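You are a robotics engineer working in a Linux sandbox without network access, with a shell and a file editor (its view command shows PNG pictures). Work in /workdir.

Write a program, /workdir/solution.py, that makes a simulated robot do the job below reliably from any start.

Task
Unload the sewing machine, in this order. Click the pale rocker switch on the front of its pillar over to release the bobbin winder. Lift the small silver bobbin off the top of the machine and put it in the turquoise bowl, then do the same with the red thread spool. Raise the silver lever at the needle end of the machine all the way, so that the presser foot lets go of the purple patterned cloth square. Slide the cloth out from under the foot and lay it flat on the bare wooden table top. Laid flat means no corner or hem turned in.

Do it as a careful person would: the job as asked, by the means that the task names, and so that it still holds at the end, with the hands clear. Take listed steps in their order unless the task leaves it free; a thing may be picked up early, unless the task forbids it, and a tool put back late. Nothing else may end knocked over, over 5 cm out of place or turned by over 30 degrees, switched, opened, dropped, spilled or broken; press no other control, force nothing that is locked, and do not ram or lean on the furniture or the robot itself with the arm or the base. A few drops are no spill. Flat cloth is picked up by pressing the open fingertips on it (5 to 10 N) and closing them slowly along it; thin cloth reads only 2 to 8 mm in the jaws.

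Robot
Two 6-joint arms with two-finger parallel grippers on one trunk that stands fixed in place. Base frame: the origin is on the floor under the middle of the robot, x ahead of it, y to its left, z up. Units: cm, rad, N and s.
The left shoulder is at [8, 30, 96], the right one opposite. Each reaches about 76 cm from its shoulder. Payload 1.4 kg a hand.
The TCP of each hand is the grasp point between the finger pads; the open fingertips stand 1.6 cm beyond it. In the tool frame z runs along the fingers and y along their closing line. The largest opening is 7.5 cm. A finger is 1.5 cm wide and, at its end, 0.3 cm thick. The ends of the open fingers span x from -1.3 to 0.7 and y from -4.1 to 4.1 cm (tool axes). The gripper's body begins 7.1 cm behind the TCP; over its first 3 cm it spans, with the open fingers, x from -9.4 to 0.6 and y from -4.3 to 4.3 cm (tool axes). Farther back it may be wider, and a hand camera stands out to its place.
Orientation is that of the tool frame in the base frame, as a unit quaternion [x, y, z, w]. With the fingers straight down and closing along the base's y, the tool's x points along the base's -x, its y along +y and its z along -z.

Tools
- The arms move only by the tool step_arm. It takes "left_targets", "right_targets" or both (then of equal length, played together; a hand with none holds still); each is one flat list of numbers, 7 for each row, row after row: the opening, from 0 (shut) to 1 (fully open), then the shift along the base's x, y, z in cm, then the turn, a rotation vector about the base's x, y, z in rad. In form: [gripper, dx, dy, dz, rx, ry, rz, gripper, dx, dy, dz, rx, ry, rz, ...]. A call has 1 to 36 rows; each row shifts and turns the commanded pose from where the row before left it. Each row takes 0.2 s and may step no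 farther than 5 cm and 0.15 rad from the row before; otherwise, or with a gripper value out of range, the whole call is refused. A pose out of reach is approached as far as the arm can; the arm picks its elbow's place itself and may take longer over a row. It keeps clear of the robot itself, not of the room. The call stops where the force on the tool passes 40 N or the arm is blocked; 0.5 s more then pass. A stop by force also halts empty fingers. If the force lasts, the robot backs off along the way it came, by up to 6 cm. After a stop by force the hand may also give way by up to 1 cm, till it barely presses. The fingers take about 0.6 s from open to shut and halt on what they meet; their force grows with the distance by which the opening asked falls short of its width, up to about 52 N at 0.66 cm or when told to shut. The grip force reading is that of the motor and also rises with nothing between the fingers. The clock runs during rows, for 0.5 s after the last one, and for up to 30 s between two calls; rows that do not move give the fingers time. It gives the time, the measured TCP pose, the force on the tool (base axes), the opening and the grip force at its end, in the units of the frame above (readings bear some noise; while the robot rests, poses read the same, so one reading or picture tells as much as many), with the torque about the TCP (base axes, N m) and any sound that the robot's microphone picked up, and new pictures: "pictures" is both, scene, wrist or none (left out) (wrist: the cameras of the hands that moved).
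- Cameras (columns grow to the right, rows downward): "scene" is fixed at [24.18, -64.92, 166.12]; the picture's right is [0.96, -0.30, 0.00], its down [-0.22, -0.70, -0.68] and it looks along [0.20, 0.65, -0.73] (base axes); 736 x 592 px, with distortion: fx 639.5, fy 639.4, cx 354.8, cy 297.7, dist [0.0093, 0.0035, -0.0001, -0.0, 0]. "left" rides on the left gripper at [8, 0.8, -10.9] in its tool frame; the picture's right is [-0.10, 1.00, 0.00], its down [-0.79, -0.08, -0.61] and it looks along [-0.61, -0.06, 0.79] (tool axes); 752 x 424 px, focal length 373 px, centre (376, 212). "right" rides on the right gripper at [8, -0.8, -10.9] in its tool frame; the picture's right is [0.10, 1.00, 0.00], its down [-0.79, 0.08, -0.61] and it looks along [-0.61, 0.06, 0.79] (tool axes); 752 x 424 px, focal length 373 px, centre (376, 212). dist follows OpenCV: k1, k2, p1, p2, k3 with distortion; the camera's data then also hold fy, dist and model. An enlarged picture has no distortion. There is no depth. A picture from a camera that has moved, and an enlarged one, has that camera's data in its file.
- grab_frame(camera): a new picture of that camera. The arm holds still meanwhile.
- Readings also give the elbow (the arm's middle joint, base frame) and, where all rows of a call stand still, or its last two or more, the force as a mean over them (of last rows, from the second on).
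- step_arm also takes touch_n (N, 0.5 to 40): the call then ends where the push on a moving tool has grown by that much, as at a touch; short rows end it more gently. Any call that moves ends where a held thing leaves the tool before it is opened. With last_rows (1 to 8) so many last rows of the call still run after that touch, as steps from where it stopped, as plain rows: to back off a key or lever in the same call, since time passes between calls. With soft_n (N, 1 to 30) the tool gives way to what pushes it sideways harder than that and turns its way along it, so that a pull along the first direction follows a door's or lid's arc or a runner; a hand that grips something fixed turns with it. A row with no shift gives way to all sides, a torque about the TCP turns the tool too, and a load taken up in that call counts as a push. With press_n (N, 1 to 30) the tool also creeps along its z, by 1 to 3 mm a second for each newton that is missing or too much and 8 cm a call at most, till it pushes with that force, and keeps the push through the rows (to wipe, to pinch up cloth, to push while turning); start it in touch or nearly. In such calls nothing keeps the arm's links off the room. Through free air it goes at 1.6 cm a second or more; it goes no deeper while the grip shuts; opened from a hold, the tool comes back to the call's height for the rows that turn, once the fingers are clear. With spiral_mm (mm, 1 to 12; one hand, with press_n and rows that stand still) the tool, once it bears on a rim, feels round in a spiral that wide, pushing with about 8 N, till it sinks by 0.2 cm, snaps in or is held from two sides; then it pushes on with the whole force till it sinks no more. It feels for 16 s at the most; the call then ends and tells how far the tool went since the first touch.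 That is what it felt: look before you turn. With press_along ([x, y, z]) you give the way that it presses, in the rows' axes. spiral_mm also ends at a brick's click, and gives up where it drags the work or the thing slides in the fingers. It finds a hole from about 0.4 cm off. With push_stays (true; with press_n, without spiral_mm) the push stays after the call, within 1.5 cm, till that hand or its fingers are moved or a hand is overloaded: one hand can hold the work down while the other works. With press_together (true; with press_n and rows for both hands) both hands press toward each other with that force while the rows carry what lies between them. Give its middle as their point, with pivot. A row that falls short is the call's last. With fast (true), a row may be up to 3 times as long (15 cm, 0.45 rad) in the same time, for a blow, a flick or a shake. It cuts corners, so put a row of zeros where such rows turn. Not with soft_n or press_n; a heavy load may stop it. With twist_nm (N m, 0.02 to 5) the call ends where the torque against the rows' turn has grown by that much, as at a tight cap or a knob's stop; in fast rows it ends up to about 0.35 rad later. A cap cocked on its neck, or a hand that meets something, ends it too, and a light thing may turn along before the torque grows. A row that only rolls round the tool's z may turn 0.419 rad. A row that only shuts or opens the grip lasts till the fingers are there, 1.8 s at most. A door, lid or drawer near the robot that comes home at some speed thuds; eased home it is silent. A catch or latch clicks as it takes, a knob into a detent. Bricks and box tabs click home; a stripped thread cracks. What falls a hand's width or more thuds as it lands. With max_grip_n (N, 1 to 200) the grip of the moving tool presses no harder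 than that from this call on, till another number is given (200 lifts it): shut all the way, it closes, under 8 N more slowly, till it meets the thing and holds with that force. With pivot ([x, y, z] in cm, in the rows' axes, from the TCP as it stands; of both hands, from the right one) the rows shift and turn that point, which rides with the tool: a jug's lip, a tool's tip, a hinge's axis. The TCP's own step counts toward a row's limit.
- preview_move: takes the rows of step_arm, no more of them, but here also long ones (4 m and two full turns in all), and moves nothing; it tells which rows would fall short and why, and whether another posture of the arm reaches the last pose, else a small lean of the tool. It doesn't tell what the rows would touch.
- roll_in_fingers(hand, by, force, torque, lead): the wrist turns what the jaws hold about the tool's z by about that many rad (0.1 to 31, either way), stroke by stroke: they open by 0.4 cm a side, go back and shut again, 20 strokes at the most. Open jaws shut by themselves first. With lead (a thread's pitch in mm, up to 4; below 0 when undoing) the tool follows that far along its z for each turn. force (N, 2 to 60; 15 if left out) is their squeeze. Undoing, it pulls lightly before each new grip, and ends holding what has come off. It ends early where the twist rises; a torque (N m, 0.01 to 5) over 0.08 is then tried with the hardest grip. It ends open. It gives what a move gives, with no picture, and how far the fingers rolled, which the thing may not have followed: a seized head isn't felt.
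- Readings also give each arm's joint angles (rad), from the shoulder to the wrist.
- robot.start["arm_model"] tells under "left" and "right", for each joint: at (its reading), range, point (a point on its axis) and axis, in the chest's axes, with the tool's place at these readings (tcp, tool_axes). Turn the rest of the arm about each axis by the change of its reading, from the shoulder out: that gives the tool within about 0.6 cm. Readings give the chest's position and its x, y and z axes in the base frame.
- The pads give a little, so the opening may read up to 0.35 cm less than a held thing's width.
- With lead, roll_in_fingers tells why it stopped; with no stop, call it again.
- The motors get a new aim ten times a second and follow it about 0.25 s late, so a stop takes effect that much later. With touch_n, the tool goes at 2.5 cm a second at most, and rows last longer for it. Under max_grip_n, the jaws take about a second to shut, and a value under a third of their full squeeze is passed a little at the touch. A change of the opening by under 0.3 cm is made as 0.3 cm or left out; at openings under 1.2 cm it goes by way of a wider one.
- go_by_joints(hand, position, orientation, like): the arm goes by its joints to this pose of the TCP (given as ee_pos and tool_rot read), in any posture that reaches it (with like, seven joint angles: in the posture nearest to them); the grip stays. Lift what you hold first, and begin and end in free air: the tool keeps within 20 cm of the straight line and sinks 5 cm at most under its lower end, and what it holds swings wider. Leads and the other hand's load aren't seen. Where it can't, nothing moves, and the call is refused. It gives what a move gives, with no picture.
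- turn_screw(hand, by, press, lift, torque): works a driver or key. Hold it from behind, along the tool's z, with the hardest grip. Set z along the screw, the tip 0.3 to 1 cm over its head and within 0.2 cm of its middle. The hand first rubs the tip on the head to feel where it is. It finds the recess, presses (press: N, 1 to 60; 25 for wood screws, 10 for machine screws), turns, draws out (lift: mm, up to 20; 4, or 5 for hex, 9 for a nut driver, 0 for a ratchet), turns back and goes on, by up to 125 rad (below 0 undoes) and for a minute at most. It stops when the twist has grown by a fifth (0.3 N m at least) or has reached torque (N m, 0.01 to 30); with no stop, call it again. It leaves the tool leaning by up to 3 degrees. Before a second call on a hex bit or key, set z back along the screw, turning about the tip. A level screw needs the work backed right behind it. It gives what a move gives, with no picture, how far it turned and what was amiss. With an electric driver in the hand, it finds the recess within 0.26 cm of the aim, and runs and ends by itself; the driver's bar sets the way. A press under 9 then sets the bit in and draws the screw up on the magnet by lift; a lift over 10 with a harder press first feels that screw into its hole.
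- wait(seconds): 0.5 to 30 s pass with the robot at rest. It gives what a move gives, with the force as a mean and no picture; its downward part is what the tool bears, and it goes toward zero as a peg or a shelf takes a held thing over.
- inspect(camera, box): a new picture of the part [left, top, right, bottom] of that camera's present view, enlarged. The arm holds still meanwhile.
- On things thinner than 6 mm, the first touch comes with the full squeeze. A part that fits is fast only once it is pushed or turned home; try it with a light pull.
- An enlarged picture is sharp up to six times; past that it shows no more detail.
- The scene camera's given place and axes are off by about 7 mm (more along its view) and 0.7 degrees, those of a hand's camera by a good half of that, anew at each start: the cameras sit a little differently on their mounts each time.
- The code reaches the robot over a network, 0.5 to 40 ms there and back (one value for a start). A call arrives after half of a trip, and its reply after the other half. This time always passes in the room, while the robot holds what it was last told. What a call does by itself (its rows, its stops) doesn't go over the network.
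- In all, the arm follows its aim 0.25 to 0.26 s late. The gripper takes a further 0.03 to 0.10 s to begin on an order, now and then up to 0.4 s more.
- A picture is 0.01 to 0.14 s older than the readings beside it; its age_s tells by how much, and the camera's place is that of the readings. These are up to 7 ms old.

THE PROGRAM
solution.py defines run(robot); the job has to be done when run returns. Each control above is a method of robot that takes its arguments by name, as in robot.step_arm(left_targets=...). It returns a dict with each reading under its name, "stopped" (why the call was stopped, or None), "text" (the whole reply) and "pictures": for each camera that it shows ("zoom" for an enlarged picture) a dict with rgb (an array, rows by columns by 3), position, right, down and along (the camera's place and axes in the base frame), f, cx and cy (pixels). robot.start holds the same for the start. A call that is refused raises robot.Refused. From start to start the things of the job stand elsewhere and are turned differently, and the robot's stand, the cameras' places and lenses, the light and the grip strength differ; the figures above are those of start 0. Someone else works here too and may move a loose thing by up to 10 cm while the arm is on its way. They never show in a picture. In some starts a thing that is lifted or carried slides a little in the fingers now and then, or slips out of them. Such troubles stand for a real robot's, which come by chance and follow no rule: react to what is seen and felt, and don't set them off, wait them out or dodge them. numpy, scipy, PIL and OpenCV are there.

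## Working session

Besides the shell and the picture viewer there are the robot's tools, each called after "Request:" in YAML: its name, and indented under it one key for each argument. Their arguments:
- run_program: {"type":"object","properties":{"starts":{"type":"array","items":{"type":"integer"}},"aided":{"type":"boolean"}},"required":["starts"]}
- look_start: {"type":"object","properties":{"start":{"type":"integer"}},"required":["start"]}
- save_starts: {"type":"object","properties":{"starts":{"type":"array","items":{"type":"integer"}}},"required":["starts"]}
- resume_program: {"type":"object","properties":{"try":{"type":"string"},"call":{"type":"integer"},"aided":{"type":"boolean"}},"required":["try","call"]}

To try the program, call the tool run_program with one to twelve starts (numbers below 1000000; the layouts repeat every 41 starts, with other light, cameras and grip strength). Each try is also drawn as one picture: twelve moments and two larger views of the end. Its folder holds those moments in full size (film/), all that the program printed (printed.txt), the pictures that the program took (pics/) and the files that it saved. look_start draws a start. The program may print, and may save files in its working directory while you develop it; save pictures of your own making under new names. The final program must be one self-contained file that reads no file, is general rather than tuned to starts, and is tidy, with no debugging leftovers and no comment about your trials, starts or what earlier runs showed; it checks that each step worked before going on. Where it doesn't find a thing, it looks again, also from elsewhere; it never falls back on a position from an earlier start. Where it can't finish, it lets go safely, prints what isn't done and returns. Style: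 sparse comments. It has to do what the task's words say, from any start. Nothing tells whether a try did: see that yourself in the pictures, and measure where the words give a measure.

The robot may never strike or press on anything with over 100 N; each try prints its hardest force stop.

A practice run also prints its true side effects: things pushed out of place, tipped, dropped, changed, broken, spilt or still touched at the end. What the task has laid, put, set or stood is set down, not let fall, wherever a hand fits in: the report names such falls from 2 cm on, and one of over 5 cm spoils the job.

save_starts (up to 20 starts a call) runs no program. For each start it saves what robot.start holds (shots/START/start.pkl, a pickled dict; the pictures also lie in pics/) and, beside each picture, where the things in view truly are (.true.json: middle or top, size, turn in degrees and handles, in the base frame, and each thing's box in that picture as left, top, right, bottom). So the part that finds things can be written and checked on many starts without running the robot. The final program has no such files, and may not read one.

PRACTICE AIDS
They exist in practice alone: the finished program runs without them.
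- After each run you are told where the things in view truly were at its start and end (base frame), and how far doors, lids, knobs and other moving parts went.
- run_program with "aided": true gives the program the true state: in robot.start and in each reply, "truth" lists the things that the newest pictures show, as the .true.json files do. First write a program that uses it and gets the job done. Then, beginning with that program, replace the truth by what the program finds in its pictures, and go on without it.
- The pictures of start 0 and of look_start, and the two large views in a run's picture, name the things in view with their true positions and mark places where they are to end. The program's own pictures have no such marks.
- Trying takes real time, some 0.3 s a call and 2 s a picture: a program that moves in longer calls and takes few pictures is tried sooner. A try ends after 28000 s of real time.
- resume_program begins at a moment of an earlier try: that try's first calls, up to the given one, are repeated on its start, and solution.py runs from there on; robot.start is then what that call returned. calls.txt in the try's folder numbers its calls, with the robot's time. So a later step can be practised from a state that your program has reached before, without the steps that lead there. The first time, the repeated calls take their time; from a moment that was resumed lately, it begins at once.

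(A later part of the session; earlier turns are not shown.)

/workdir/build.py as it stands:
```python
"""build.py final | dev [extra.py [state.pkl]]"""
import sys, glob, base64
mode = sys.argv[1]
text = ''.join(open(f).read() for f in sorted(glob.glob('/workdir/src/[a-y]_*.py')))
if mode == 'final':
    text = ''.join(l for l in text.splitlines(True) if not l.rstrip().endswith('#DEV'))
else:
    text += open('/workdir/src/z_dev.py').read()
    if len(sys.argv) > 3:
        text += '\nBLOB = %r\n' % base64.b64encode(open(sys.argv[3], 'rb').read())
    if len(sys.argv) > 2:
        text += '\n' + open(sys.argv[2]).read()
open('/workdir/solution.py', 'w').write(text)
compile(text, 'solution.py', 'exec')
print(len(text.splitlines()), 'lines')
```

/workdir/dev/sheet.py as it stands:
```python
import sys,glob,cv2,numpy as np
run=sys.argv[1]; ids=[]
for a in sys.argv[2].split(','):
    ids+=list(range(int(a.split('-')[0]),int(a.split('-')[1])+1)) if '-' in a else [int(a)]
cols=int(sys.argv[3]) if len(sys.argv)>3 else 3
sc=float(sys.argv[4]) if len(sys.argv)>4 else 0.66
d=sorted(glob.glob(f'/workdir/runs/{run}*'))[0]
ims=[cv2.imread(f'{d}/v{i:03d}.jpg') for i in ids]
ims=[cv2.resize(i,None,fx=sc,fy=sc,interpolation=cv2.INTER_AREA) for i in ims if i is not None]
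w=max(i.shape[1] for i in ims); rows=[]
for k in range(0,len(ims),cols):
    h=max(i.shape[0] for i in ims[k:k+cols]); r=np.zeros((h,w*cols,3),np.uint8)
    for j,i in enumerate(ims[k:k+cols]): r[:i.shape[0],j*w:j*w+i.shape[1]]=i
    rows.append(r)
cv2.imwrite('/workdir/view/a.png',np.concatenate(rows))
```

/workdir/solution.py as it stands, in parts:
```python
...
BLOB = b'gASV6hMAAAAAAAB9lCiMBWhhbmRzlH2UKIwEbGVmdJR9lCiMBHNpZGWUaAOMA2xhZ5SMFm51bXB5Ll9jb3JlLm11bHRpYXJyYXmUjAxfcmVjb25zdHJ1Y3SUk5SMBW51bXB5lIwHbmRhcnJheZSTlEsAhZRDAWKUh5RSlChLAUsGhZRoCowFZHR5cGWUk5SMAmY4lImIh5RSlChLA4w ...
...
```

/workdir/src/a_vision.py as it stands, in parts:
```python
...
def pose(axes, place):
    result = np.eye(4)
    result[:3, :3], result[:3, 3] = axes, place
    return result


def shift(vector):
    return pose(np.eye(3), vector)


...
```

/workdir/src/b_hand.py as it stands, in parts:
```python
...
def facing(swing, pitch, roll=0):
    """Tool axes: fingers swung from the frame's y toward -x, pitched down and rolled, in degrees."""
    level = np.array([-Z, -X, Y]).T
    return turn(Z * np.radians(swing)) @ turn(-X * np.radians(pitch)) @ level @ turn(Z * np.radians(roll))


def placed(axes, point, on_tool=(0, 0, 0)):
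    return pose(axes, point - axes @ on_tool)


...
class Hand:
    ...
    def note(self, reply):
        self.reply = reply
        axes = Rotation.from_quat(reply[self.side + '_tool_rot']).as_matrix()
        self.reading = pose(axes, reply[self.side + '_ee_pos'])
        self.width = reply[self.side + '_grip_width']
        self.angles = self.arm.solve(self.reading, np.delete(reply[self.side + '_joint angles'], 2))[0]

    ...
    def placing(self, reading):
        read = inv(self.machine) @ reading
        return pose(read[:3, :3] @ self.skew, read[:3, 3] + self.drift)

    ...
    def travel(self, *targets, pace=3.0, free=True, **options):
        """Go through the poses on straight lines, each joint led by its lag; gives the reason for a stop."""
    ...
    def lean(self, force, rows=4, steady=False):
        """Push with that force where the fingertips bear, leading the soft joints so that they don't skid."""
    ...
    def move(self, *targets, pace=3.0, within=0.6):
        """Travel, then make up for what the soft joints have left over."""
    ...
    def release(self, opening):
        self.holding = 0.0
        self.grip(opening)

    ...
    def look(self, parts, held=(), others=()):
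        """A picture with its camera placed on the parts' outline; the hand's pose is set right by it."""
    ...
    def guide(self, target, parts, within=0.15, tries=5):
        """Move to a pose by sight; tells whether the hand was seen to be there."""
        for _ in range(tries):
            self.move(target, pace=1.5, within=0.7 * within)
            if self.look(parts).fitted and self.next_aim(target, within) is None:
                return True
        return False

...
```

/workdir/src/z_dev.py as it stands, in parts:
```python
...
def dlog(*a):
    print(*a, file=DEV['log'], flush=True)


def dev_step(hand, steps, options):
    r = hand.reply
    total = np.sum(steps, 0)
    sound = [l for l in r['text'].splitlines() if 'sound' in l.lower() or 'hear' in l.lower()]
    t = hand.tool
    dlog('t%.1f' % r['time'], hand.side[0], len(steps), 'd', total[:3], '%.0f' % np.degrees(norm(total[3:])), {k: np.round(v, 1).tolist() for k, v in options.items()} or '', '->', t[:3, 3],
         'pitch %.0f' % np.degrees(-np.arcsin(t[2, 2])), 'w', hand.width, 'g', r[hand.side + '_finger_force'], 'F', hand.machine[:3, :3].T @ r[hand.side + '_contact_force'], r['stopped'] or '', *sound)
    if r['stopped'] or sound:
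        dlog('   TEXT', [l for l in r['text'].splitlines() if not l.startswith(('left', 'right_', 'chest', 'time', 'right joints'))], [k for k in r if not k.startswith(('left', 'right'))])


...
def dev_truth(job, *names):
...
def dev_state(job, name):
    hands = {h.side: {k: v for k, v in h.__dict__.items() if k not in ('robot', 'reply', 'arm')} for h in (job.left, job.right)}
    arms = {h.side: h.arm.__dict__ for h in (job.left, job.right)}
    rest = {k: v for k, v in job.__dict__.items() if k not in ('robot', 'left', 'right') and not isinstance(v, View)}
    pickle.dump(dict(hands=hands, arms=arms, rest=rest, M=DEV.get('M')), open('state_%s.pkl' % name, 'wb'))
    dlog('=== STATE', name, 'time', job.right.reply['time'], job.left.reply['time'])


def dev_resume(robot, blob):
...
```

View /workdir/view/a.png

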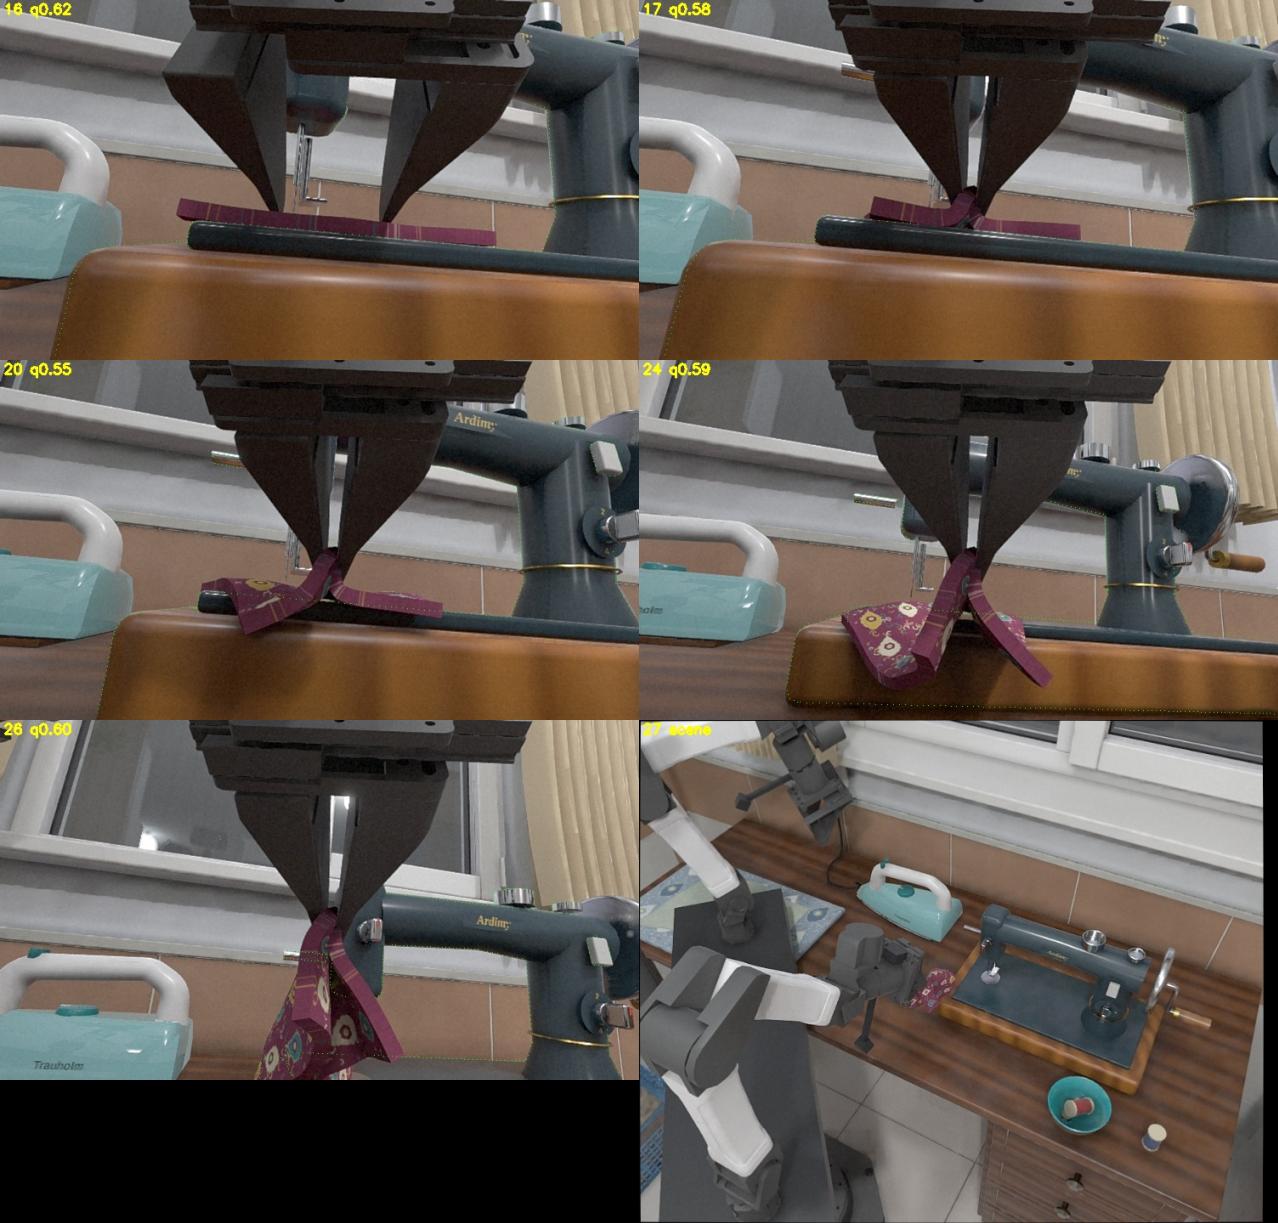

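```bash
cd /workdir; grep -n " 121\.\| 122\." runs/023_start0/calls.txt; cat > dev/x2.py <<'E'
def run(robot):
    job = dev_resume(robot, BLOB)
    hand = job.right
    axes = facing(-15, 27)
    TOE = np.array([0.66, 0, 1.4])
    spot = np.array([-13, -6.2, 6.2])
    hand.travel(placed(axes, spot, TOE), free=False)
    hand.lean(-Z * 5, steady=True)
    rows = [v for w in np.linspace(4.5, 0, 12) for v in (float(w) / 7.5, 0, 0, 0, 0, 0, 0)] + [0] * 14
    hand.opening = 0
    hand.note(robot.step_arm(right_targets=rows, press_n=5, press_along=[0, 0, -1]))
    dev_step(hand, [np.zeros(6)], {})
    hand.lean(Z * 0)
    hand.travel(placed(axes, spot + [0, -5, 0.7], TOE), placed(axes, spot + [-3, -10, 1.5], TOE), pace=1.5)
    dev_truth(job, 'unsewn pot holder')
    down = facing(10, 55)
    hand.travel(placed(facing(0, 40), [-24, -16, 14], TOE), placed(down, [-31, -10, 15], TOE), placed(down, [-31, 0, 13], TOE))
    hand.look(job.parts)
    dev_truth(job, 'unsewn pot holder')
    dev_state(job, 'hanging')
    for v, z in ((-5, 8), (-10, 4.5), (-15, 2.5), (-20, 1.2)):
        hand.travel(placed(down, [-31, v, z], TOE), pace=1.0)
        hand.look(job.parts)
        dev_truth(job, 'unsewn pot holder')
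    hand.release(4.5)
    dev_truth(job, 'unsewn pot holder')
    hand.travel(placed(down, [-31, -21, 5], TOE), placed(facing(10, 70), [-31, -22, 12], TOE))
    hand.look(job.parts)
    dev_truth(job, 'unsewn pot holder')
E
python3 build.py dev dev/x2.py runs/023_start0/state_cloth.pkl
```

```text
109:109 121.6 s step_arm
110:110 121.6 s grab_frame
111:111 121.7 s grab_frame
112:112 122.9 s step_arm
987 lines
```

Request:
resume_program:
  try: "023_start0"
  call: 111
  aided: true

```text
start 0: the program ran to its end; ended at 150 s after 26 calls; force stops 0; side effects: none; picture: runs/024_start0/film.png
truly, at the start (base frame, cm): bobbin winder clutch middle [69.9, -15.0, 95.0], turned to 16.0 degrees (shut 0.0, open 16.0); bobbin middle [73.9, -13.1, 101.2], turned -135.0 degrees; turquoise bowl middle [60.3, -26.8, 78.5], turned -53.0 degrees; red thread spool middle [68.6, -7.8, 102.4], turned -135.0 degrees; presser foot lever middle [53.4, 9.1, 90.3], turned to 50.0 degrees (shut 0.0, open 50.0); unsewn pot holder middle [55.2, 3.2, 81.8], its own corners [[45.9, 3.6, 81.9], [54.7, -5.6, 81.8], [64.3, 2.8, 81.8], [55.5, 12.0, 81.8]], 100% lying open; mending table top [40.3, 21.9, 76.0], turned -45.0 degrees; iron heat dial middle [44.9, 35.7, 83.9], turned to 0.0 degrees (shut 0.0, open 270.0); iron middle [43.8, 36.8, 83.6], turned -45.0 degrees; presser foot middle [56.3, 5.4, 83.7], slid to 1.2 (shut 0.0, open 1.2); thread tension knob middle [52.8, 2.6, 94.5], turned to 0.0 degrees (shut 0.0, open 240.0); iron cord middle [32.4, 59.9, 80.9]; blue thread spool middle [70.7, -35.4, 78.2], turned -135.0 degrees; stitch length knob middle [69.4, -15.4, 89.0], turned to 0.0 degrees (shut 0.0, open 180.0); sewing machine middle [65.1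, -4.2, 88.7], turned -45.0 degrees; iron plug middle [34.5, 67.0, 99.0], turned -45.0 degrees
truly, at the end (base frame, cm): bobbin winder clutch middle [69.9, -15.0, 95.1], turned to 0.0 degrees (shut 0.0, open 16.0); bobbin middle [58.7, -26.5, 77.0], turned -157.0 degrees; turquoise bowl middle [60.3, -26.8, 78.5], turned -53.0 degrees; red thread spool middle [61.0, -26.4, 78.5], turned -53.0 degrees; presser foot lever middle [52.8, 9.7, 92.0], turned to 0.0 degrees (shut 0.0, open 50.0); unsewn pot holder middle [32.2, 6.6, 76.8], its own corners [[28.6, 0.0, 76.3], [32.9, -0.4, 76.3], [38.8, 10.8, 76.3], [35.9, 10.3, 76.4]], 68% lying open; mending table top [40.3, 21.9, 76.0], turned -45.0 degrees; thread tension knob middle [52.8, 2.6, 94.5], turned to 0.0 degrees (shut 0.0, open 240.0); iron heat dial middle [44.9, 35.7, 83.9], turned to 0.0 degrees (shut 0.0, open 270.0); presser foot middle [56.3, 5.4, 84.9], slid to 0.0 (shut 0.0, open 1.2); iron middle [43.8, 36.8, 83.6], turned -45.0 degrees; iron plug middle [34.5, 67.0, 99.0], turned -45.0 degrees; iron cord middle [32.4, 59.9, 80.9]; sewing machine middle [65.1, -4.2, 88.7], turned -45.0 degrees; creased tea towel middle [1.6, 47.9, 77.5], its own corners [[-20.4, 51.4, 77.5], [3.3, 27.7, 77.5], [21.7, 43.7, 77.5], [-2.0, 67.4, 77.5]], 100% lying open; table ironing board middle [1.4, 48.1, 76.7], turned -45.0 degrees
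truly, parts that move: bobbin winder clutch turns from 0 (shut) to 16 (open) degrees: 16 at the start, 0 to 16 on the way, 0 at the end; presser foot lever turns from 0 (shut) to 50 (open) degrees: 50 at the start, -0 to 50 on the way, 0 at the end; iron heat dial turns from 0 (shut) to 270 (open) degrees: 0 at the start, 0 to 0 on the way, 0 at the end; presser foot slides from 0 (shut) to 12 (open) mm: 12 at the start, 0 to 12 on the way, 0 at the end; thread tension knob turns from 0 (shut) to 240 (open) degrees: 0 at the start, 0 to 0 on the way, 0 at the end; stitch length knob turns from 0 (shut) to 180 (open) degrees: 0 at the start, 0 to 0 on the way, 0 at the end; sewing machine flywheel turns from 0 (shut) to 360 (open) degrees: 0 at the start, 0 to 0 on the way, -0 at the end; sewing machine crank turns from 0 (shut) to 360 (open) degrees: 0 at the start, 0 to 0 on the way, 0 at the end
```

```bash
cd /workdir; grep -av "  err " runs/024_start0/dev.txt | cut -c1-190; python3 dev/sheet.py 024_start0 2,4,6,8,10,13 3 0.62
```

```text
t122.9 r 3 d [-0.47 -0.37 -2.63] 2  -> [-13.2   -7.03   7.51] pitch 27 w 4.48 g 0.0 F [0.84 0.43 1.8 ] 
t124.6 r 6 d [-2.54 -1.7  -4.31] 9 {'press_n': 5.0, 'press_along': [0.0, 0.0, -1.0]} -> [-13.24  -6.93   6.8 ] pitch 26 w 4.48 g 0.1 F [-0.12 -2.26  6.8 ] 
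t128.1 r 1 d [0. 0. 0.] 0  -> [-13.03  -6.62   6.75] pitch 25 w 0.42 g 51.5 F [-1.11 -2.13  7.4 ] 
t129.8 r 6 d [2.53 1.69 4.36] 9  -> [-13.04  -6.38   7.04] pitch 24 w 0.42 g 52.3 F [ 0.3  -1.84  3.3 ] 
t132.3 r 10 d [-9.45 -4.99  3.64] 0  -> [-16.35 -17.72   8.46] pitch 29 w 0.42 g 51.7 F [ 1.24  2.84 -1.9 ] 
  TRUTH unsewn pot holder [-15.27 -13.29   5.6 ] {'lies_open': 0.68, 'top_z': 84.7} [[-19.5, -20.1, 5.2], [-14.4, -18.7, 2.9], [-8.3, -8.2, 5.9], [-20.6, -9.0, 5.6]]
t135.9 r 14 d [ 2.38 22.27  5.12] 36  -> [-30.47  -0.49  13.69] pitch 55 w 0.42 g 52.1 F [-1.14  7.41 -0.9 ] 
  look v2 q 0.45 moved [-0.52  0.6   0.71] drift [-0.51  1.65  1.48] skew [-0.15 -3.01 -3.11] at [-31.     0.11  14.4 ]
  TRUTH unsewn pot holder [-31.32   2.19   7.7 ] {'lies_open': 0.35, 'top_z': 90.0} [[-32.0, -4.2, 11.4], [-28.4, -2.5, 9.0], [-30.8, 6.5, 1.6], [-33.3, 1.8, 1.7]]
=== STATE hanging time 135.9 0
t138.6 r 10 d [-3.76 -3.65 -3.4 ] 1  -> [-30.77  -5.1   10.65] pitch 53 w 0.42 g 51.8 F [ 0.79  5.38 -0.6 ] 
  look v4 q 0.57 moved [-0.06 -0.19 -1.11] drift [-0.57  1.47  0.37] skew [ 0.15 -2.02 -1.34] at [-30.83  -5.29   9.54]
  TRUTH unsewn pot holder [-31.4   -2.97   3.8 ] {'lies_open': 0.43, 'top_z': 85.6} [[-31.3, -9.8, 7.0], [-28.1, -7.9, 4.3], [-30.1, 3.7, 0.3], [-32.2, -0.8, 0.3]]
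t141.2 r 9 d [-3.53 -3.41 -2.73] 3  -> [-30.87 -10.18   6.88] pitch 54 w 0.42 g 52.2 F [ 0.17  3.89 -0.9 ] 
  look v6 q 0.61 moved [ 0.66  0.16 -0.04] drift [0.09 1.63 0.33] skew [ 1.3  -1.68 -1.27] at [-30.21 -10.02   6.84]
  TRUTH unsewn pot holder [-30.69  -6.65   2.3 ] {'lies_open': 0.52, 'top_z': 83.1} [[-30.0, -14.4, 3.6], [-26.5, -11.5, 2.5], [-28.4, 0.7, 0.3], [-30.8, -2.7, 0.3]]
t143.5 r 8 d [-4.2  -2.91 -1.95] 1  -> [-31.15 -15.09   5.17] pitch 54 w 0.42 g 51.6 F [ 0.38  4.11 -1.2 ] 
  look v8 q 0.55 moved [-0.03 -0.09 -0.04] drift [0.06 1.54 0.29] skew [ 1.4  -1.85 -1.47] at [-31.18 -15.18   5.13]
  TRUTH unsewn pot holder [-30.97 -11.31   1.5 ] {'lies_open': 0.58, 'top_z': 81.4} [[-29.8, -18.9, 2.1], [-27.2, -16.5, 1.1], [-28.1, -4.0, 0.3], [-30.5, -6.6, 0.5]]
t145.8 r 8 d [-3.33 -3.38 -1.36] 0  -> [-31.08 -19.84   3.75] pitch 53 w 0.42 g 52.1 F [-0.04  4.1  -1.6 ] 
  look v10 q 0.67 moved [-0.02 -0.03 -0.07] drift [0.04 1.5  0.22] skew [ 1.37 -1.91 -1.58] at [-31.1  -19.87   3.68]
  TRUTH unsewn pot holder [-30.97 -15.41   1.1 ] {'lies_open': 0.6, 'top_z': 80.1} [[-28.8, -22.8, 1.4], [-26.7, -20.3, 0.6], [-29.0, -7.9, 0.3], [-30.8, -10.5, 0.4]]
t147.5 r 3 d [0. 0. 0.] 0  -> [-31.2  -19.86   3.69] pitch 53 w 4.51 g 0.0 F [ 0.34  1.49 -0.9 ] 
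  TRUTH unsewn pot holder [-30.9  -15.63   0.8 ] {'lies_open': 0.68, 'top_z': 78.3} [[-28.8, -22.8, 0.3], [-25.5, -20.1, 0.3], [-29.2, -8.0, 0.3], [-30.9, -10.4, 0.4]]
t149.5 r 7 d [-1.06 -1.03 10.3 ] 16  -> [-31.24 -21.46  14.55] pitch 68 w 4.51 g 0.0 F [ 1.46 -4.09 -0.6 ] 
  look v13 q 0.79 moved [-0.11  0.2   0.05] drift [-0.08  1.7   0.27] skew [ 0.78 -1.88 -1.64] at [-31.36 -21.27  14.6 ]
  TRUTH unsewn pot holder [-30.9  -15.63   0.8 ] {'lies_open': 0.68, 'top_z': 78.3} [[-28.8, -22.8, 0.3], [-25.5, -20.1, 0.3], [-29.2, -8.0, 0.3], [-30.9, -10.4, 0.4]]
```

View /workdir/view/a.png

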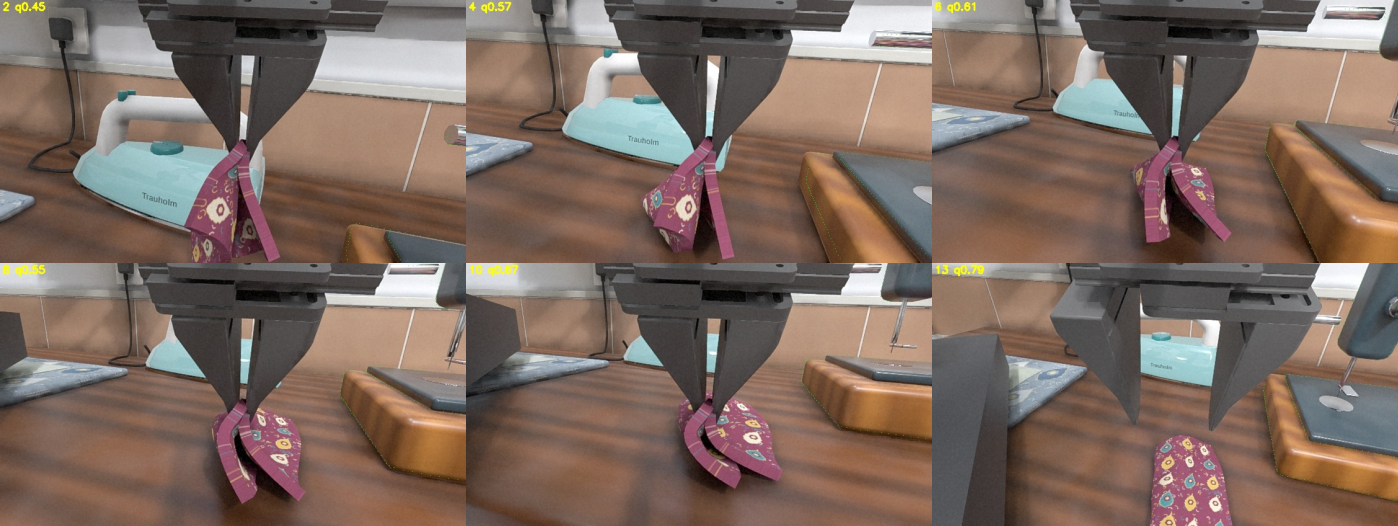

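```bash
cd /workdir; cat > dev/x2.py <<'E'
TOE = np.array([0.66, 0, 1.4])
def pinch(job, hand, axes, spot, opening):
    hand.opening = opening
    hand.move(placed(axes, spot + Z * 3 - axes[:, 2] * 2, TOE))
    hand.look(job.parts)
    hand.guide(placed(axes, spot + Z * 1.0, TOE), job.parts, 0.3)
    hand.travel(placed(axes, spot, TOE), free=False)
    hand.lean(-Z * 5, steady=True)
    rows = [v for w in np.linspace(opening, 0, 12) for v in (float(w) / 7.5, 0, 0, 0, 0, 0, 0)] + [0] * 14
    hand.opening = 0
    hand.note(hand.robot.step_arm(**{hand.side + '_targets': rows}, press_n=5, press_along=[0, 0, -1]))
    dev_step(hand, [np.zeros(6)], {})
    hand.lean(Z * 0)

def run(robot):
    job = dev_resume(robot, BLOB)
    hand = job.right
    job.left.move(job.left.placing(pose(facing(-40, 70), [15, 45, 112])), within=2)
    hand.travel(shift([-1, -1, 2]) @ hand.tool)
    pinch(job, hand, facing(-40, 35), np.array([-16.6, -5.8, 6.2]), 3.6)
    hand.look(job.parts)
    dev_truth(job, 'unsewn pot holder')
    dev_state(job, 'pinched')
    for swing, pitch, place in ((-45, 38, (-23, -9, 6.3)), (-45, 48, (-27.5, -11, 2.5)), (-40, 52, (-32, -12.5, 0.9)), (-30, 52, (-38, -14, 0.9)), (-25, 52, (-45, -15, 0.9))):
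        hand.travel(placed(facing(swing, pitch), place, TOE), pace=1.0)
        hand.look(job.parts)
        dev_truth(job, 'unsewn pot holder')
    hand.release(4.5)
    dev_truth(job, 'unsewn pot holder')
    hand.travel(placed(facing(-25, 52), [-45, -15, 5], TOE), placed(facing(-20, 75), [-44, -19, 14], TOE))
    hand.look(job.parts)
    dev_truth(job, 'unsewn pot holder')
E
python3 build.py dev dev/x2.py runs/023_start0/state_cloth.pkl
```

```text
990 lines
```

Request:
resume_program:
  try: "023_start0"
  call: 111
  aided: true

```text
start 0: the program ran to its end; ended at 157 s after 37 calls; force stops 0; side effects: none; picture: runs/025_start0/film.png
truly, at the start (base frame, cm): bobbin winder clutch middle [69.9, -15.0, 95.0], turned to 16.0 degrees (shut 0.0, open 16.0); bobbin middle [73.9, -13.1, 101.2], turned -135.0 degrees; turquoise bowl middle [60.3, -26.8, 78.5], turned -53.0 degrees; red thread spool middle [68.6, -7.8, 102.4], turned -135.0 degrees; presser foot lever middle [53.4, 9.1, 90.3], turned to 50.0 degrees (shut 0.0, open 50.0); unsewn pot holder middle [55.2, 3.2, 81.8], its own corners [[45.9, 3.6, 81.9], [54.7, -5.6, 81.8], [64.3, 2.8, 81.8], [55.5, 12.0, 81.8]], 100% lying open; mending table top [40.3, 21.9, 76.0], turned -45.0 degrees; iron heat dial middle [44.9, 35.7, 83.9], turned to 0.0 degrees (shut 0.0, open 270.0); iron middle [43.8, 36.8, 83.6], turned -45.0 degrees; presser foot middle [56.3, 5.4, 83.7], slid to 1.2 (shut 0.0, open 1.2); thread tension knob middle [52.8, 2.6, 94.5], turned to 0.0 degrees (shut 0.0, open 240.0); iron cord middle [32.4, 59.9, 80.9]; blue thread spool middle [70.7, -35.4, 78.2], turned -135.0 degrees; stitch length knob middle [69.4, -15.4, 89.0], turned to 0.0 degrees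 (shut 0.0, open 180.0); sewing machine middle [65.1, -4.2, 88.7], turned -45.0 degrees; iron plug middle [34.5, 67.0, 99.0], turned -45.0 degrees
truly, at the end (base frame, cm): bobbin winder clutch middle [69.9, -15.0, 95.1], turned to 0.0 degrees (shut 0.0, open 16.0); bobbin middle [58.7, -26.5, 77.0], turned -157.0 degrees; turquoise bowl middle [60.3, -26.8, 78.5], turned -53.0 degrees; red thread spool middle [61.0, -26.4, 78.5], turned -53.0 degrees; presser foot lever middle [52.8, 9.7, 92.0], turned to 0.0 degrees (shut 0.0, open 50.0); unsewn pot holder middle [55.6, 3.0, 81.8], its own corners [[46.2, 3.4, 81.9], [55.0, -5.6, 81.8], [64.6, 2.6, 81.8], [55.6, 11.6, 81.8]], 100% lying open; mending table top [40.3, 21.9, 76.0], turned -45.0 degrees; presser foot middle [56.3, 5.4, 84.9], slid to 0.0 (shut 0.0, open 1.2); iron middle [43.8, 36.8, 83.6], turned -45.0 degrees; thread tension knob middle [52.8, 2.6, 94.5], turned to 0.0 degrees (shut 0.0, open 240.0); iron heat dial middle [44.9, 35.7, 83.9], turned to 0.0 degrees (shut 0.0, open 270.0); iron plug middle [34.5, 67.0, 99.0], turned -45.0 degrees; creased tea towel middle [1.6, 47.9, 77.5], its own corners [[-20.4, 51.4, 77.5], [3.3, 27.7, 77.5], [21.7, 43.7, 77.5], [-2.0, 67.4, 77.5]], 100% lying open; sewing machine middle [65.1, -4.2, 88.7], turned -45.0 degrees; iron cord middle [32.4, 59.9, 80.9]; table ironing board middle [1.4, 48.1, 76.7], turned -45.0 degrees
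truly, parts that move: bobbin winder clutch turns from 0 (shut) to 16 (open) degrees: 16 at the start, 0 to 16 on the way, 0 at the end; presser foot lever turns from 0 (shut) to 50 (open) degrees: 50 at the start, 0 to 50 on the way, 0 at the end; iron heat dial turns from 0 (shut) to 270 (open) degrees: 0 at the start, 0 to 0 on the way, 0 at the end; presser foot slides from 0 (shut) to 12 (open) mm: 12 at the start, 0 to 12 on the way, 0 at the end; thread tension knob turns from 0 (shut) to 240 (open) degrees: 0 at the start, 0 to 0 on the way, 0 at the end; stitch length knob turns from 0 (shut) to 180 (open) degrees: 0 at the start, 0 to 0 on the way, 0 at the end; sewing machine flywheel turns from 0 (shut) to 360 (open) degrees: -0 at the start, -0 to -0 on the way, -0 at the end; thread drawer slides from 0 (shut) to 328 (open) mm: 0 at the start, 0 to 0 on the way, 0 at the end
```

```bash
cd /workdir; grep -av "  err " runs/025_start0/dev.txt | cut -c1-190; python3 dev/sheet.py 025_start0 3,5,7,9,11,13,16,17 3 0.62
```

```text
t123.1 l 9 d [-10.55  13.22   6.9 ] 40  -> [-63.28  -2.6   33.17] pitch 70 w 7.5 g 0.0 F [ 2.69 -0.25 -0.8 ] 
t124.8 l 6 d [-4.15  7.4   3.5 ] 20  -> [-71.54  -0.44  36.53] pitch 64 w 7.5 g 0.0 F [ 2.06 -0.76 -2.6 ] 
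t126.2 l 4 d [ 0.05 -0.07  0.14] 0  -> [-71.55  -0.27  36.75] pitch 64 w 7.5 g 0.1 F [ 0.23 -1.34 -4.2 ] 
t127.5 l 4 d [-0.11 -0.25 -0.26] 1  -> [-71.45  -0.47  36.61] pitch 64 w 7.5 g 0.0 F [-1.36  1.33  1.8 ] 
t128.8 l 4 d [0.1  0.19 0.25] 0  -> [-71.45  -0.41  36.66] pitch 64 w 7.5 g 0.1 F [-1.34 -0.79 -2.  ] 
t130.1 l 4 d [-0.05 -0.05  0.05] 0  -> [-71.48  -0.45  36.65] pitch 64 w 7.5 g 0.1 F [ 0.15 -0.56 -1.8 ] 
t131.3 r 3 d [-1.72 -0.14  2.07] 1  -> [-14.09  -8.    11.11] pitch 26 w 4.48 g 0.0 F [ 1.81  2.28 -1.2 ] 
t133.2 r 7 d [-2.42  3.27 -0.11] 27  -> [-18.26  -7.62  11.55] pitch 35 w 3.47 g 0.0 F [ 1.25 -4.58  0.2 ] 
  look v1 q 0.78 moved [-0.    0.34 -0.24] drift [0.01 1.4  0.52] skew [-0.34 -2.09 -0.36] at [-18.26  -7.28  11.3 ]
t135.0 r 5 d [ 1.78 -0.26 -2.73] 1  -> [-16.95  -6.4    8.42] pitch 35 w 3.47 g 0.1 F [ 1.1  -4.02  1.1 ] 
  look v2 q 0.75 moved [-0.21  0.06 -0.03] drift [-0.2   1.46  0.49] skew [-0.48 -2.   -0.49] at [-17.16  -6.34   8.39]
t136.3 r 3 d [-0.39 -0.69 -1.63] 1  -> [-17.09  -6.4    7.33] pitch 35 w 3.47 g 0.0 F [-0.78  0.2   2.1 ] 
t138.0 r 6 d [-2.07 -1.47 -3.37] 7 {'press_n': 5.0, 'press_along': [0.0, 0.0, -1.0]} -> [-17.12  -6.32   6.98] pitch 35 w 3.47 g 0.1 F [-0.04 -3.32  8.8 ] 
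t142.1 r 1 d [0. 0. 0.] 0  -> [-16.82  -5.66   7.45] pitch 33 w 0.4 g 0.1 F [-0.51  1.48 -0.7 ] stopped in row 11 (right hand): the held thing left the tool; the commanded pose is now the me
   TEXT ['stopped in row 11 (right hand): the held thing left the tool; the commanded pose is now the measured one'] ['stopped', 'text', 'time', 'chest position', 'chest axes', 'stopped in r
t143.8 r 6 d [2.02 1.42 3.46] 7  -> [-16.63  -4.16   9.09] pitch 30 w 0.0 g 30.3 F [-0.36  0.35 -2.2 ] 
  look v3 q 0.71 moved [-0.01 -0.06 -0.03] drift [-0.22  1.4   0.46] skew [-0.52 -2.06 -0.61] at [-16.64  -4.22   9.06]
  TRUTH unsewn pot holder [-11.81  -1.63   5.8 ] {'lies_open': 1.0, 'top_z': 82.3} [[-18.7, -8.0, 5.9], [-6.2, -8.1, 5.8], [-5.2, 4.5, 5.8], [-17.9, 4.5, 5.8]]
=== STATE pinched time 143.8 130.1
t146.8 r 11 d [-8.18  2.06  0.72] 8  -> [-23.6   -8.35  10.05] pitch 35 w 0.0 g 29.6 F [ 0.5  -0.07 -2.2 ] 
  look v5 q 0.83 moved [-0.02  0.05 -0.13] drift [-0.23  1.44  0.34] skew [-0.63 -1.73 -0.31] at [-23.62  -8.3    9.93]
  TRUTH unsewn pot holder [-11.81  -1.63   5.8 ] {'lies_open': 1.0, 'top_z': 82.3} [[-18.7, -8.0, 5.9], [-6.2, -8.1, 5.8], [-5.2, 4.5, 5.8], [-17.9, 4.5, 5.8]]
t149.5 r 10 d [-4.85  1.37 -5.18] 12  -> [-27.75 -10.55   6.31] pitch 46 w 0.0 g 30.2 F [ 2.23 -3.87  0.9 ] 
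  look v7 q 0.67 moved [-0.05  0.01 -0.08] drift [-0.28  1.46  0.26] skew [-0.86 -1.58 -0.32] at [-27.8  -10.53   6.23]
  TRUTH unsewn pot holder [-11.81  -1.63   5.8 ] {'lies_open': 1.0, 'top_z': 82.3} [[-18.7, -8.0, 5.9], [-6.2, -8.1, 5.8], [-5.2, 4.5, 5.8], [-17.9, 4.5, 5.8]]
t152.0 r 9 d [-4.74  1.58 -3.81] 8  -> [-32.39 -12.69   2.22] pitch 52 w 0.0 g 30.0 F [ 3.3  -4.63  1.5 ] 
  look v9 q 0.66 moved [-0.19  0.02 -0.48] drift [-0.48  1.47 -0.22] skew [-0.68 -1.77 -0.52] at [-32.59 -12.68   1.74]
  TRUTH unsewn pot holder [-11.81  -1.63   5.8 ] {'lies_open': 1.0, 'top_z': 82.3} [[-18.7, -8.0, 5.9], [-6.2, -8.1, 5.8], [-5.2, 4.5, 5.8], [-17.9, 4.5, 5.8]]
t153.3 r 8 d [-5.05  3.14  1.47] 11  -> [-35.   -13.33   1.73] pitch 52 w 0.0 g 30.1 F [ 1.65 -2.17 -1.4 ] 
  look v11 q 0.67 moved [-0.07  0.04 -0.06] drift [-0.54  1.51 -0.29] skew [-0.63 -1.84 -0.38] at [-35.07 -13.29   1.66]
  TRUTH unsewn pot holder [-11.81  -1.63   5.8 ] {'lies_open': 1.0, 'top_z': 82.3} [[-18.7, -8.0, 5.9], [-6.2, -8.1, 5.8], [-5.2, 4.5, 5.8], [-17.9, 4.5, 5.8]]
t154.2 r 13 d [-8.53  5.57 -0.36] 11  -> [-35.07 -13.28   1.68] pitch 52 w 0.0 g 30.9 F [ 0.06  1.06 -1.5 ] 
  look v13 q 0.63 moved [-0.05  0.02 -0.03] drift [-0.59  1.53 -0.32] skew [-0.58 -1.85 -0.36] at [-35.12 -13.26   1.65]
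  TRUTH unsewn pot holder [-11.81  -1.63   5.8 ] {'lies_open': 1.0, 'top_z': 82.3} [[-18.7, -8.0, 5.9], [-6.2, -8.1, 5.8], [-5.2, 4.5, 5.8], [-17.9, 4.5, 5.8]]
t155.8 r 3 d [0. 0. 0.] 0  -> [-35.09 -13.25   1.72] pitch 52 w 4.45 g 0.1 F [-1.95  3.59 -1.6 ] 
  TRUTH unsewn pot holder [-11.81  -1.63   5.8 ] {'lies_open': 1.0, 'top_z': 82.3} [[-18.7, -8.0, 5.9], [-6.2, -8.1, 5.8], [-5.2, 4.5, 5.8], [-17.9, 4.5, 5.8]]
t156.6 r 11 d [-9.83  2.45 13.93] 28  -> [-35.1  -13.26   1.72] pitch 52 w 4.45 g 0.0 F [-1.6   3.94 -1.2 ] 
  look v16 q 0.70 moved [-0.04 -0.01  0.01] drift [-0.64  1.51 -0.31] skew [-0.46 -1.74 -0.39] at [-35.14 -13.27   1.73]
  TRUTH unsewn pot holder [-11.81  -1.63   5.8 ] {'lies_open': 1.0, 'top_z': 82.3} [[-18.7, -8.0, 5.9], [-6.2, -8.1, 5.8], [-5.2, 4.5, 5.8], [-17.9, 4.5, 5.8]]
```

View /workdir/view/a.png

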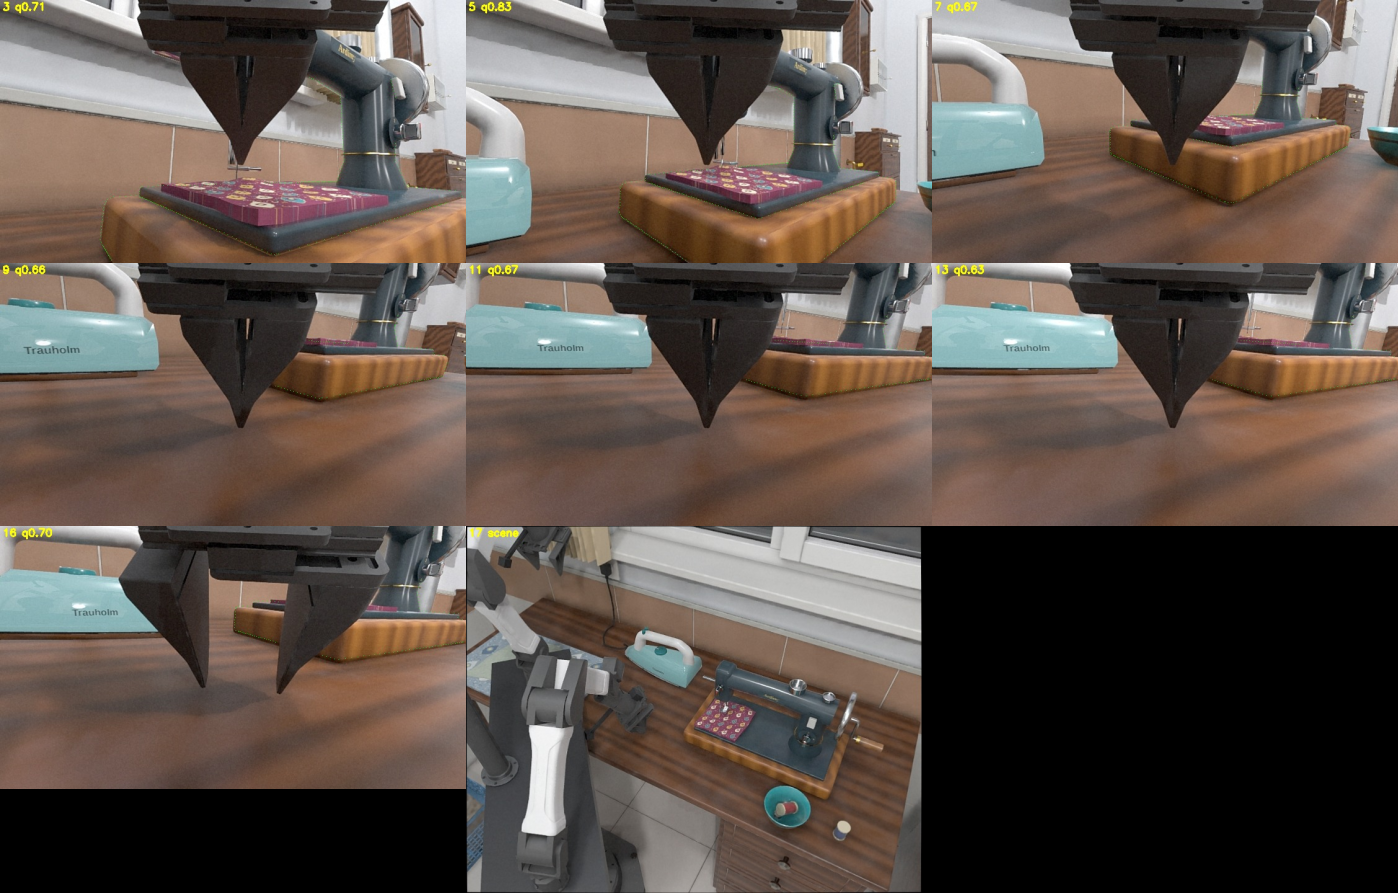

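```bash
cd /workdir; python3 - <<'E'
s=open('src/z_dev.py').read()
s=s.replace('''    if r['stopped'] or sound:
        dlog('   TEXT', [l for l in r['text'].splitlines() if not l.startswith(('left', 'right_', 'chest', 'time', 'right joints'))], [k for k in r if not k.startswith(('left', 'right'))])
''','''    more = [l for l in r['text'].splitlines() if not l.startswith(('left_', 'right_', 'chest', 'time', 'right joints', 'left joints', 'heard', 'stopped', 'stops so far'))]
    if more:
        dlog('   TEXT', more)
''')
open('src/z_dev.py','w').write(s)
E
cat > dev/pin.py <<'E'
TOE = np.array([0.66, 0, 1.4])
def pinch(job, hand, axes, spot, opening, force=6):
    hand.opening = opening
    hand.move(placed(axes, spot + Z * 3 - axes[:, 2] * 2, TOE))
    hand.look(job.parts)
    hand.guide(placed(axes, spot + Z * 1.0, TOE), job.parts, 0.3)
    hand.travel(placed(axes, spot, TOE), free=False)
    hand.lean(-Z * force)
    hand.look(job.parts)
    rows = [v for w in np.linspace(opening, 0, 12) for v in (float(w) / 7.5, 0, 0, 0, 0, 0, 0)] + [0] * 14
    hand.opening = 0
    hand.note(hand.robot.step_arm(**{hand.side + '_targets': rows}, max_grip_n=200))
    dev_step(hand, [np.zeros(6)], {})
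    hand.look(job.parts)
    hand.lean(Z * 0)
E
cat dev/pin.py - > dev/x2.py <<'E'
def run(robot):
    job = dev_resume(robot, BLOB)
    hand = job.right
    job.left.travel(job.left.placing(pose(facing(-50, 70), [25, 50, 108])))
    hand.travel(shift([-1, -1, 2]) @ hand.tool)
    pinch(job, hand, facing(-40, 35), np.array([-16.2, -5.6, 6.2]), 4.0)
    dev_truth(job, 'unsewn pot holder')
    dev_state(job, 'pinched')
    if hand.width < 0.1:
        return
    for swing, pitch, place in ((-45, 38, (-23, -8, 6.5)), (-45, 50, (-27.5, -8, 2.5)), (-40, 60, (-32, -8, 0.9)), (-35, 68, (-37, -8, 0.9)), (-30, 72, (-41, -8, 0.9))):
        hand.travel(placed(facing(swing, pitch), place, TOE), pace=1.0)
        hand.look(job.parts)
        dev_truth(job, 'unsewn pot holder')
    hand.release(4.5)
    dev_truth(job, 'unsewn pot holder')
    hand.travel(shift(Z * 5) @ hand.tool, placed(facing(-10, 80), [-33, -12, 16], TOE))
    hand.look(job.parts)
    dev_truth(job, 'unsewn pot holder')
E
python3 build.py dev dev/x2.py runs/023_start0/state_cloth.pkl
```

```text
993 lines
```

Request:
resume_program:
  try: "023_start0"
  call: 111
  aided: true

```text
start 0: the program ran to its end; ended at 153 s after 35 calls; force stops 0; side effects: curtains ledge was changed; curtains ledge is still touched; quilt is still touched; picture: runs/026_start0/film.png
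truly, at the start (base frame, cm): bobbin winder clutch middle [69.9, -15.0, 95.0], turned to 16.0 degrees (shut 0.0, open 16.0); bobbin middle [73.9, -13.1, 101.2], turned -135.0 degrees; turquoise bowl middle [60.3, -26.8, 78.5], turned -53.0 degrees; red thread spool middle [68.6, -7.8, 102.4], turned -135.0 degrees; presser foot lever middle [53.4, 9.1, 90.3], turned to 50.0 degrees (shut 0.0, open 50.0); unsewn pot holder middle [55.2, 3.2, 81.8], its own corners [[45.9, 3.6, 81.9], [54.7, -5.6, 81.8], [64.3, 2.8, 81.8], [55.5, 12.0, 81.8]], 100% lying open; mending table top [40.3, 21.9, 76.0], turned -45.0 degrees; iron heat dial middle [44.9, 35.7, 83.9], turned to 0.0 degrees (shut 0.0, open 270.0); iron middle [43.8, 36.8, 83.6], turned -45.0 degrees; presser foot middle [56.3, 5.4, 83.7], slid to 1.2 (shut 0.0, open 1.2); thread tension knob middle [52.8, 2.6, 94.5], turned to 0.0 degrees (shut 0.0, open 240.0); iron cord middle [32.4, 59.9, 80.9]; blue thread spool middle [70.7, -35.4, 78.2], turned -135.0 degrees; stitch length knob middle [69.4, -15.4, 89.0], turned to 0.0 degrees (shut 0.0, open 180.0); sewing machine middle [65.1, -4.2, 88.7], turned -45.0 degrees; iron plug middle [34.5, 67.0, 99.0], turned -45.0 degrees
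truly, at the end (base frame, cm): bobbin winder clutch middle [69.9, -15.0, 95.1], turned to 0.0 degrees (shut 0.0, open 16.0); bobbin middle [58.7, -26.5, 77.0], turned -157.0 degrees; turquoise bowl middle [60.3, -26.8, 78.5], turned -53.0 degrees; red thread spool middle [61.0, -26.4, 78.5], turned -53.0 degrees; presser foot lever middle [52.8, 9.7, 92.0], turned to 0.0 degrees (shut 0.0, open 50.0); unsewn pot holder middle [35.8, 19.3, 76.4], its own corners [[27.0, 19.9, 76.6], [34.6, 10.8, 76.3], [44.8, 18.3, 76.3], [36.5, 27.8, 76.3]], 100% lying open; mending table top [40.3, 21.9, 76.0], turned -45.0 degrees; iron middle [43.8, 36.8, 83.6], turned -45.0 degrees; iron heat dial middle [44.9, 35.7, 83.9], turned to 0.0 degrees (shut 0.0, open 270.0); iron plug middle [34.5, 67.0, 99.0], turned -45.0 degrees; presser foot middle [56.3, 5.4, 84.9], slid to 0.0 (shut 0.0, open 1.2); iron cord middle [32.4, 59.9, 80.9]; thread tension knob middle [52.8, 2.6, 94.5], turned to 0.0 degrees (shut 0.0, open 240.0); creased tea towel middle [1.6, 47.9, 77.5], its own corners [[-20.4, 51.4, 77.5], [3.3, 27.7, 77.5], [21.7, 43.7, 77.5], [-2.0, 67.4, 77.5]], 100% lying open; table ironing board middle [1.4, 48.1, 76.7], turned -45.0 degrees; sewing machine middle [65.1, -4.2, 88.7], turned -45.0 degrees
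truly, parts that move: bobbin winder clutch turns from 0 (shut) to 16 (open) degrees: 16 at the start, 0 to 16 on the way, 0 at the end; presser foot lever turns from 0 (shut) to 50 (open) degrees: 50 at the start, 0 to 50 on the way, 0 at the end; iron heat dial turns from 0 (shut) to 270 (open) degrees: 0 at the start, 0 to 0 on the way, 0 at the end; presser foot slides from 0 (shut) to 12 (open) mm: 12 at the start, 0 to 12 on the way, 0 at the end; thread tension knob turns from 0 (shut) to 240 (open) degrees: 0 at the start, 0 to 0 on the way, 0 at the end; stitch length knob turns from 0 (shut) to 180 (open) degrees: 0 at the start, 0 to 0 on the way, 0 at the end; sewing machine flywheel turns from 0 (shut) to 360 (open) degrees: -0 at the start, -0 to -0 on the way, -0 at the end; thread drawer slides from 0 (shut) to 328 (open) mm: 0 at the start, 0 to 0 on the way, 0 at the end
```

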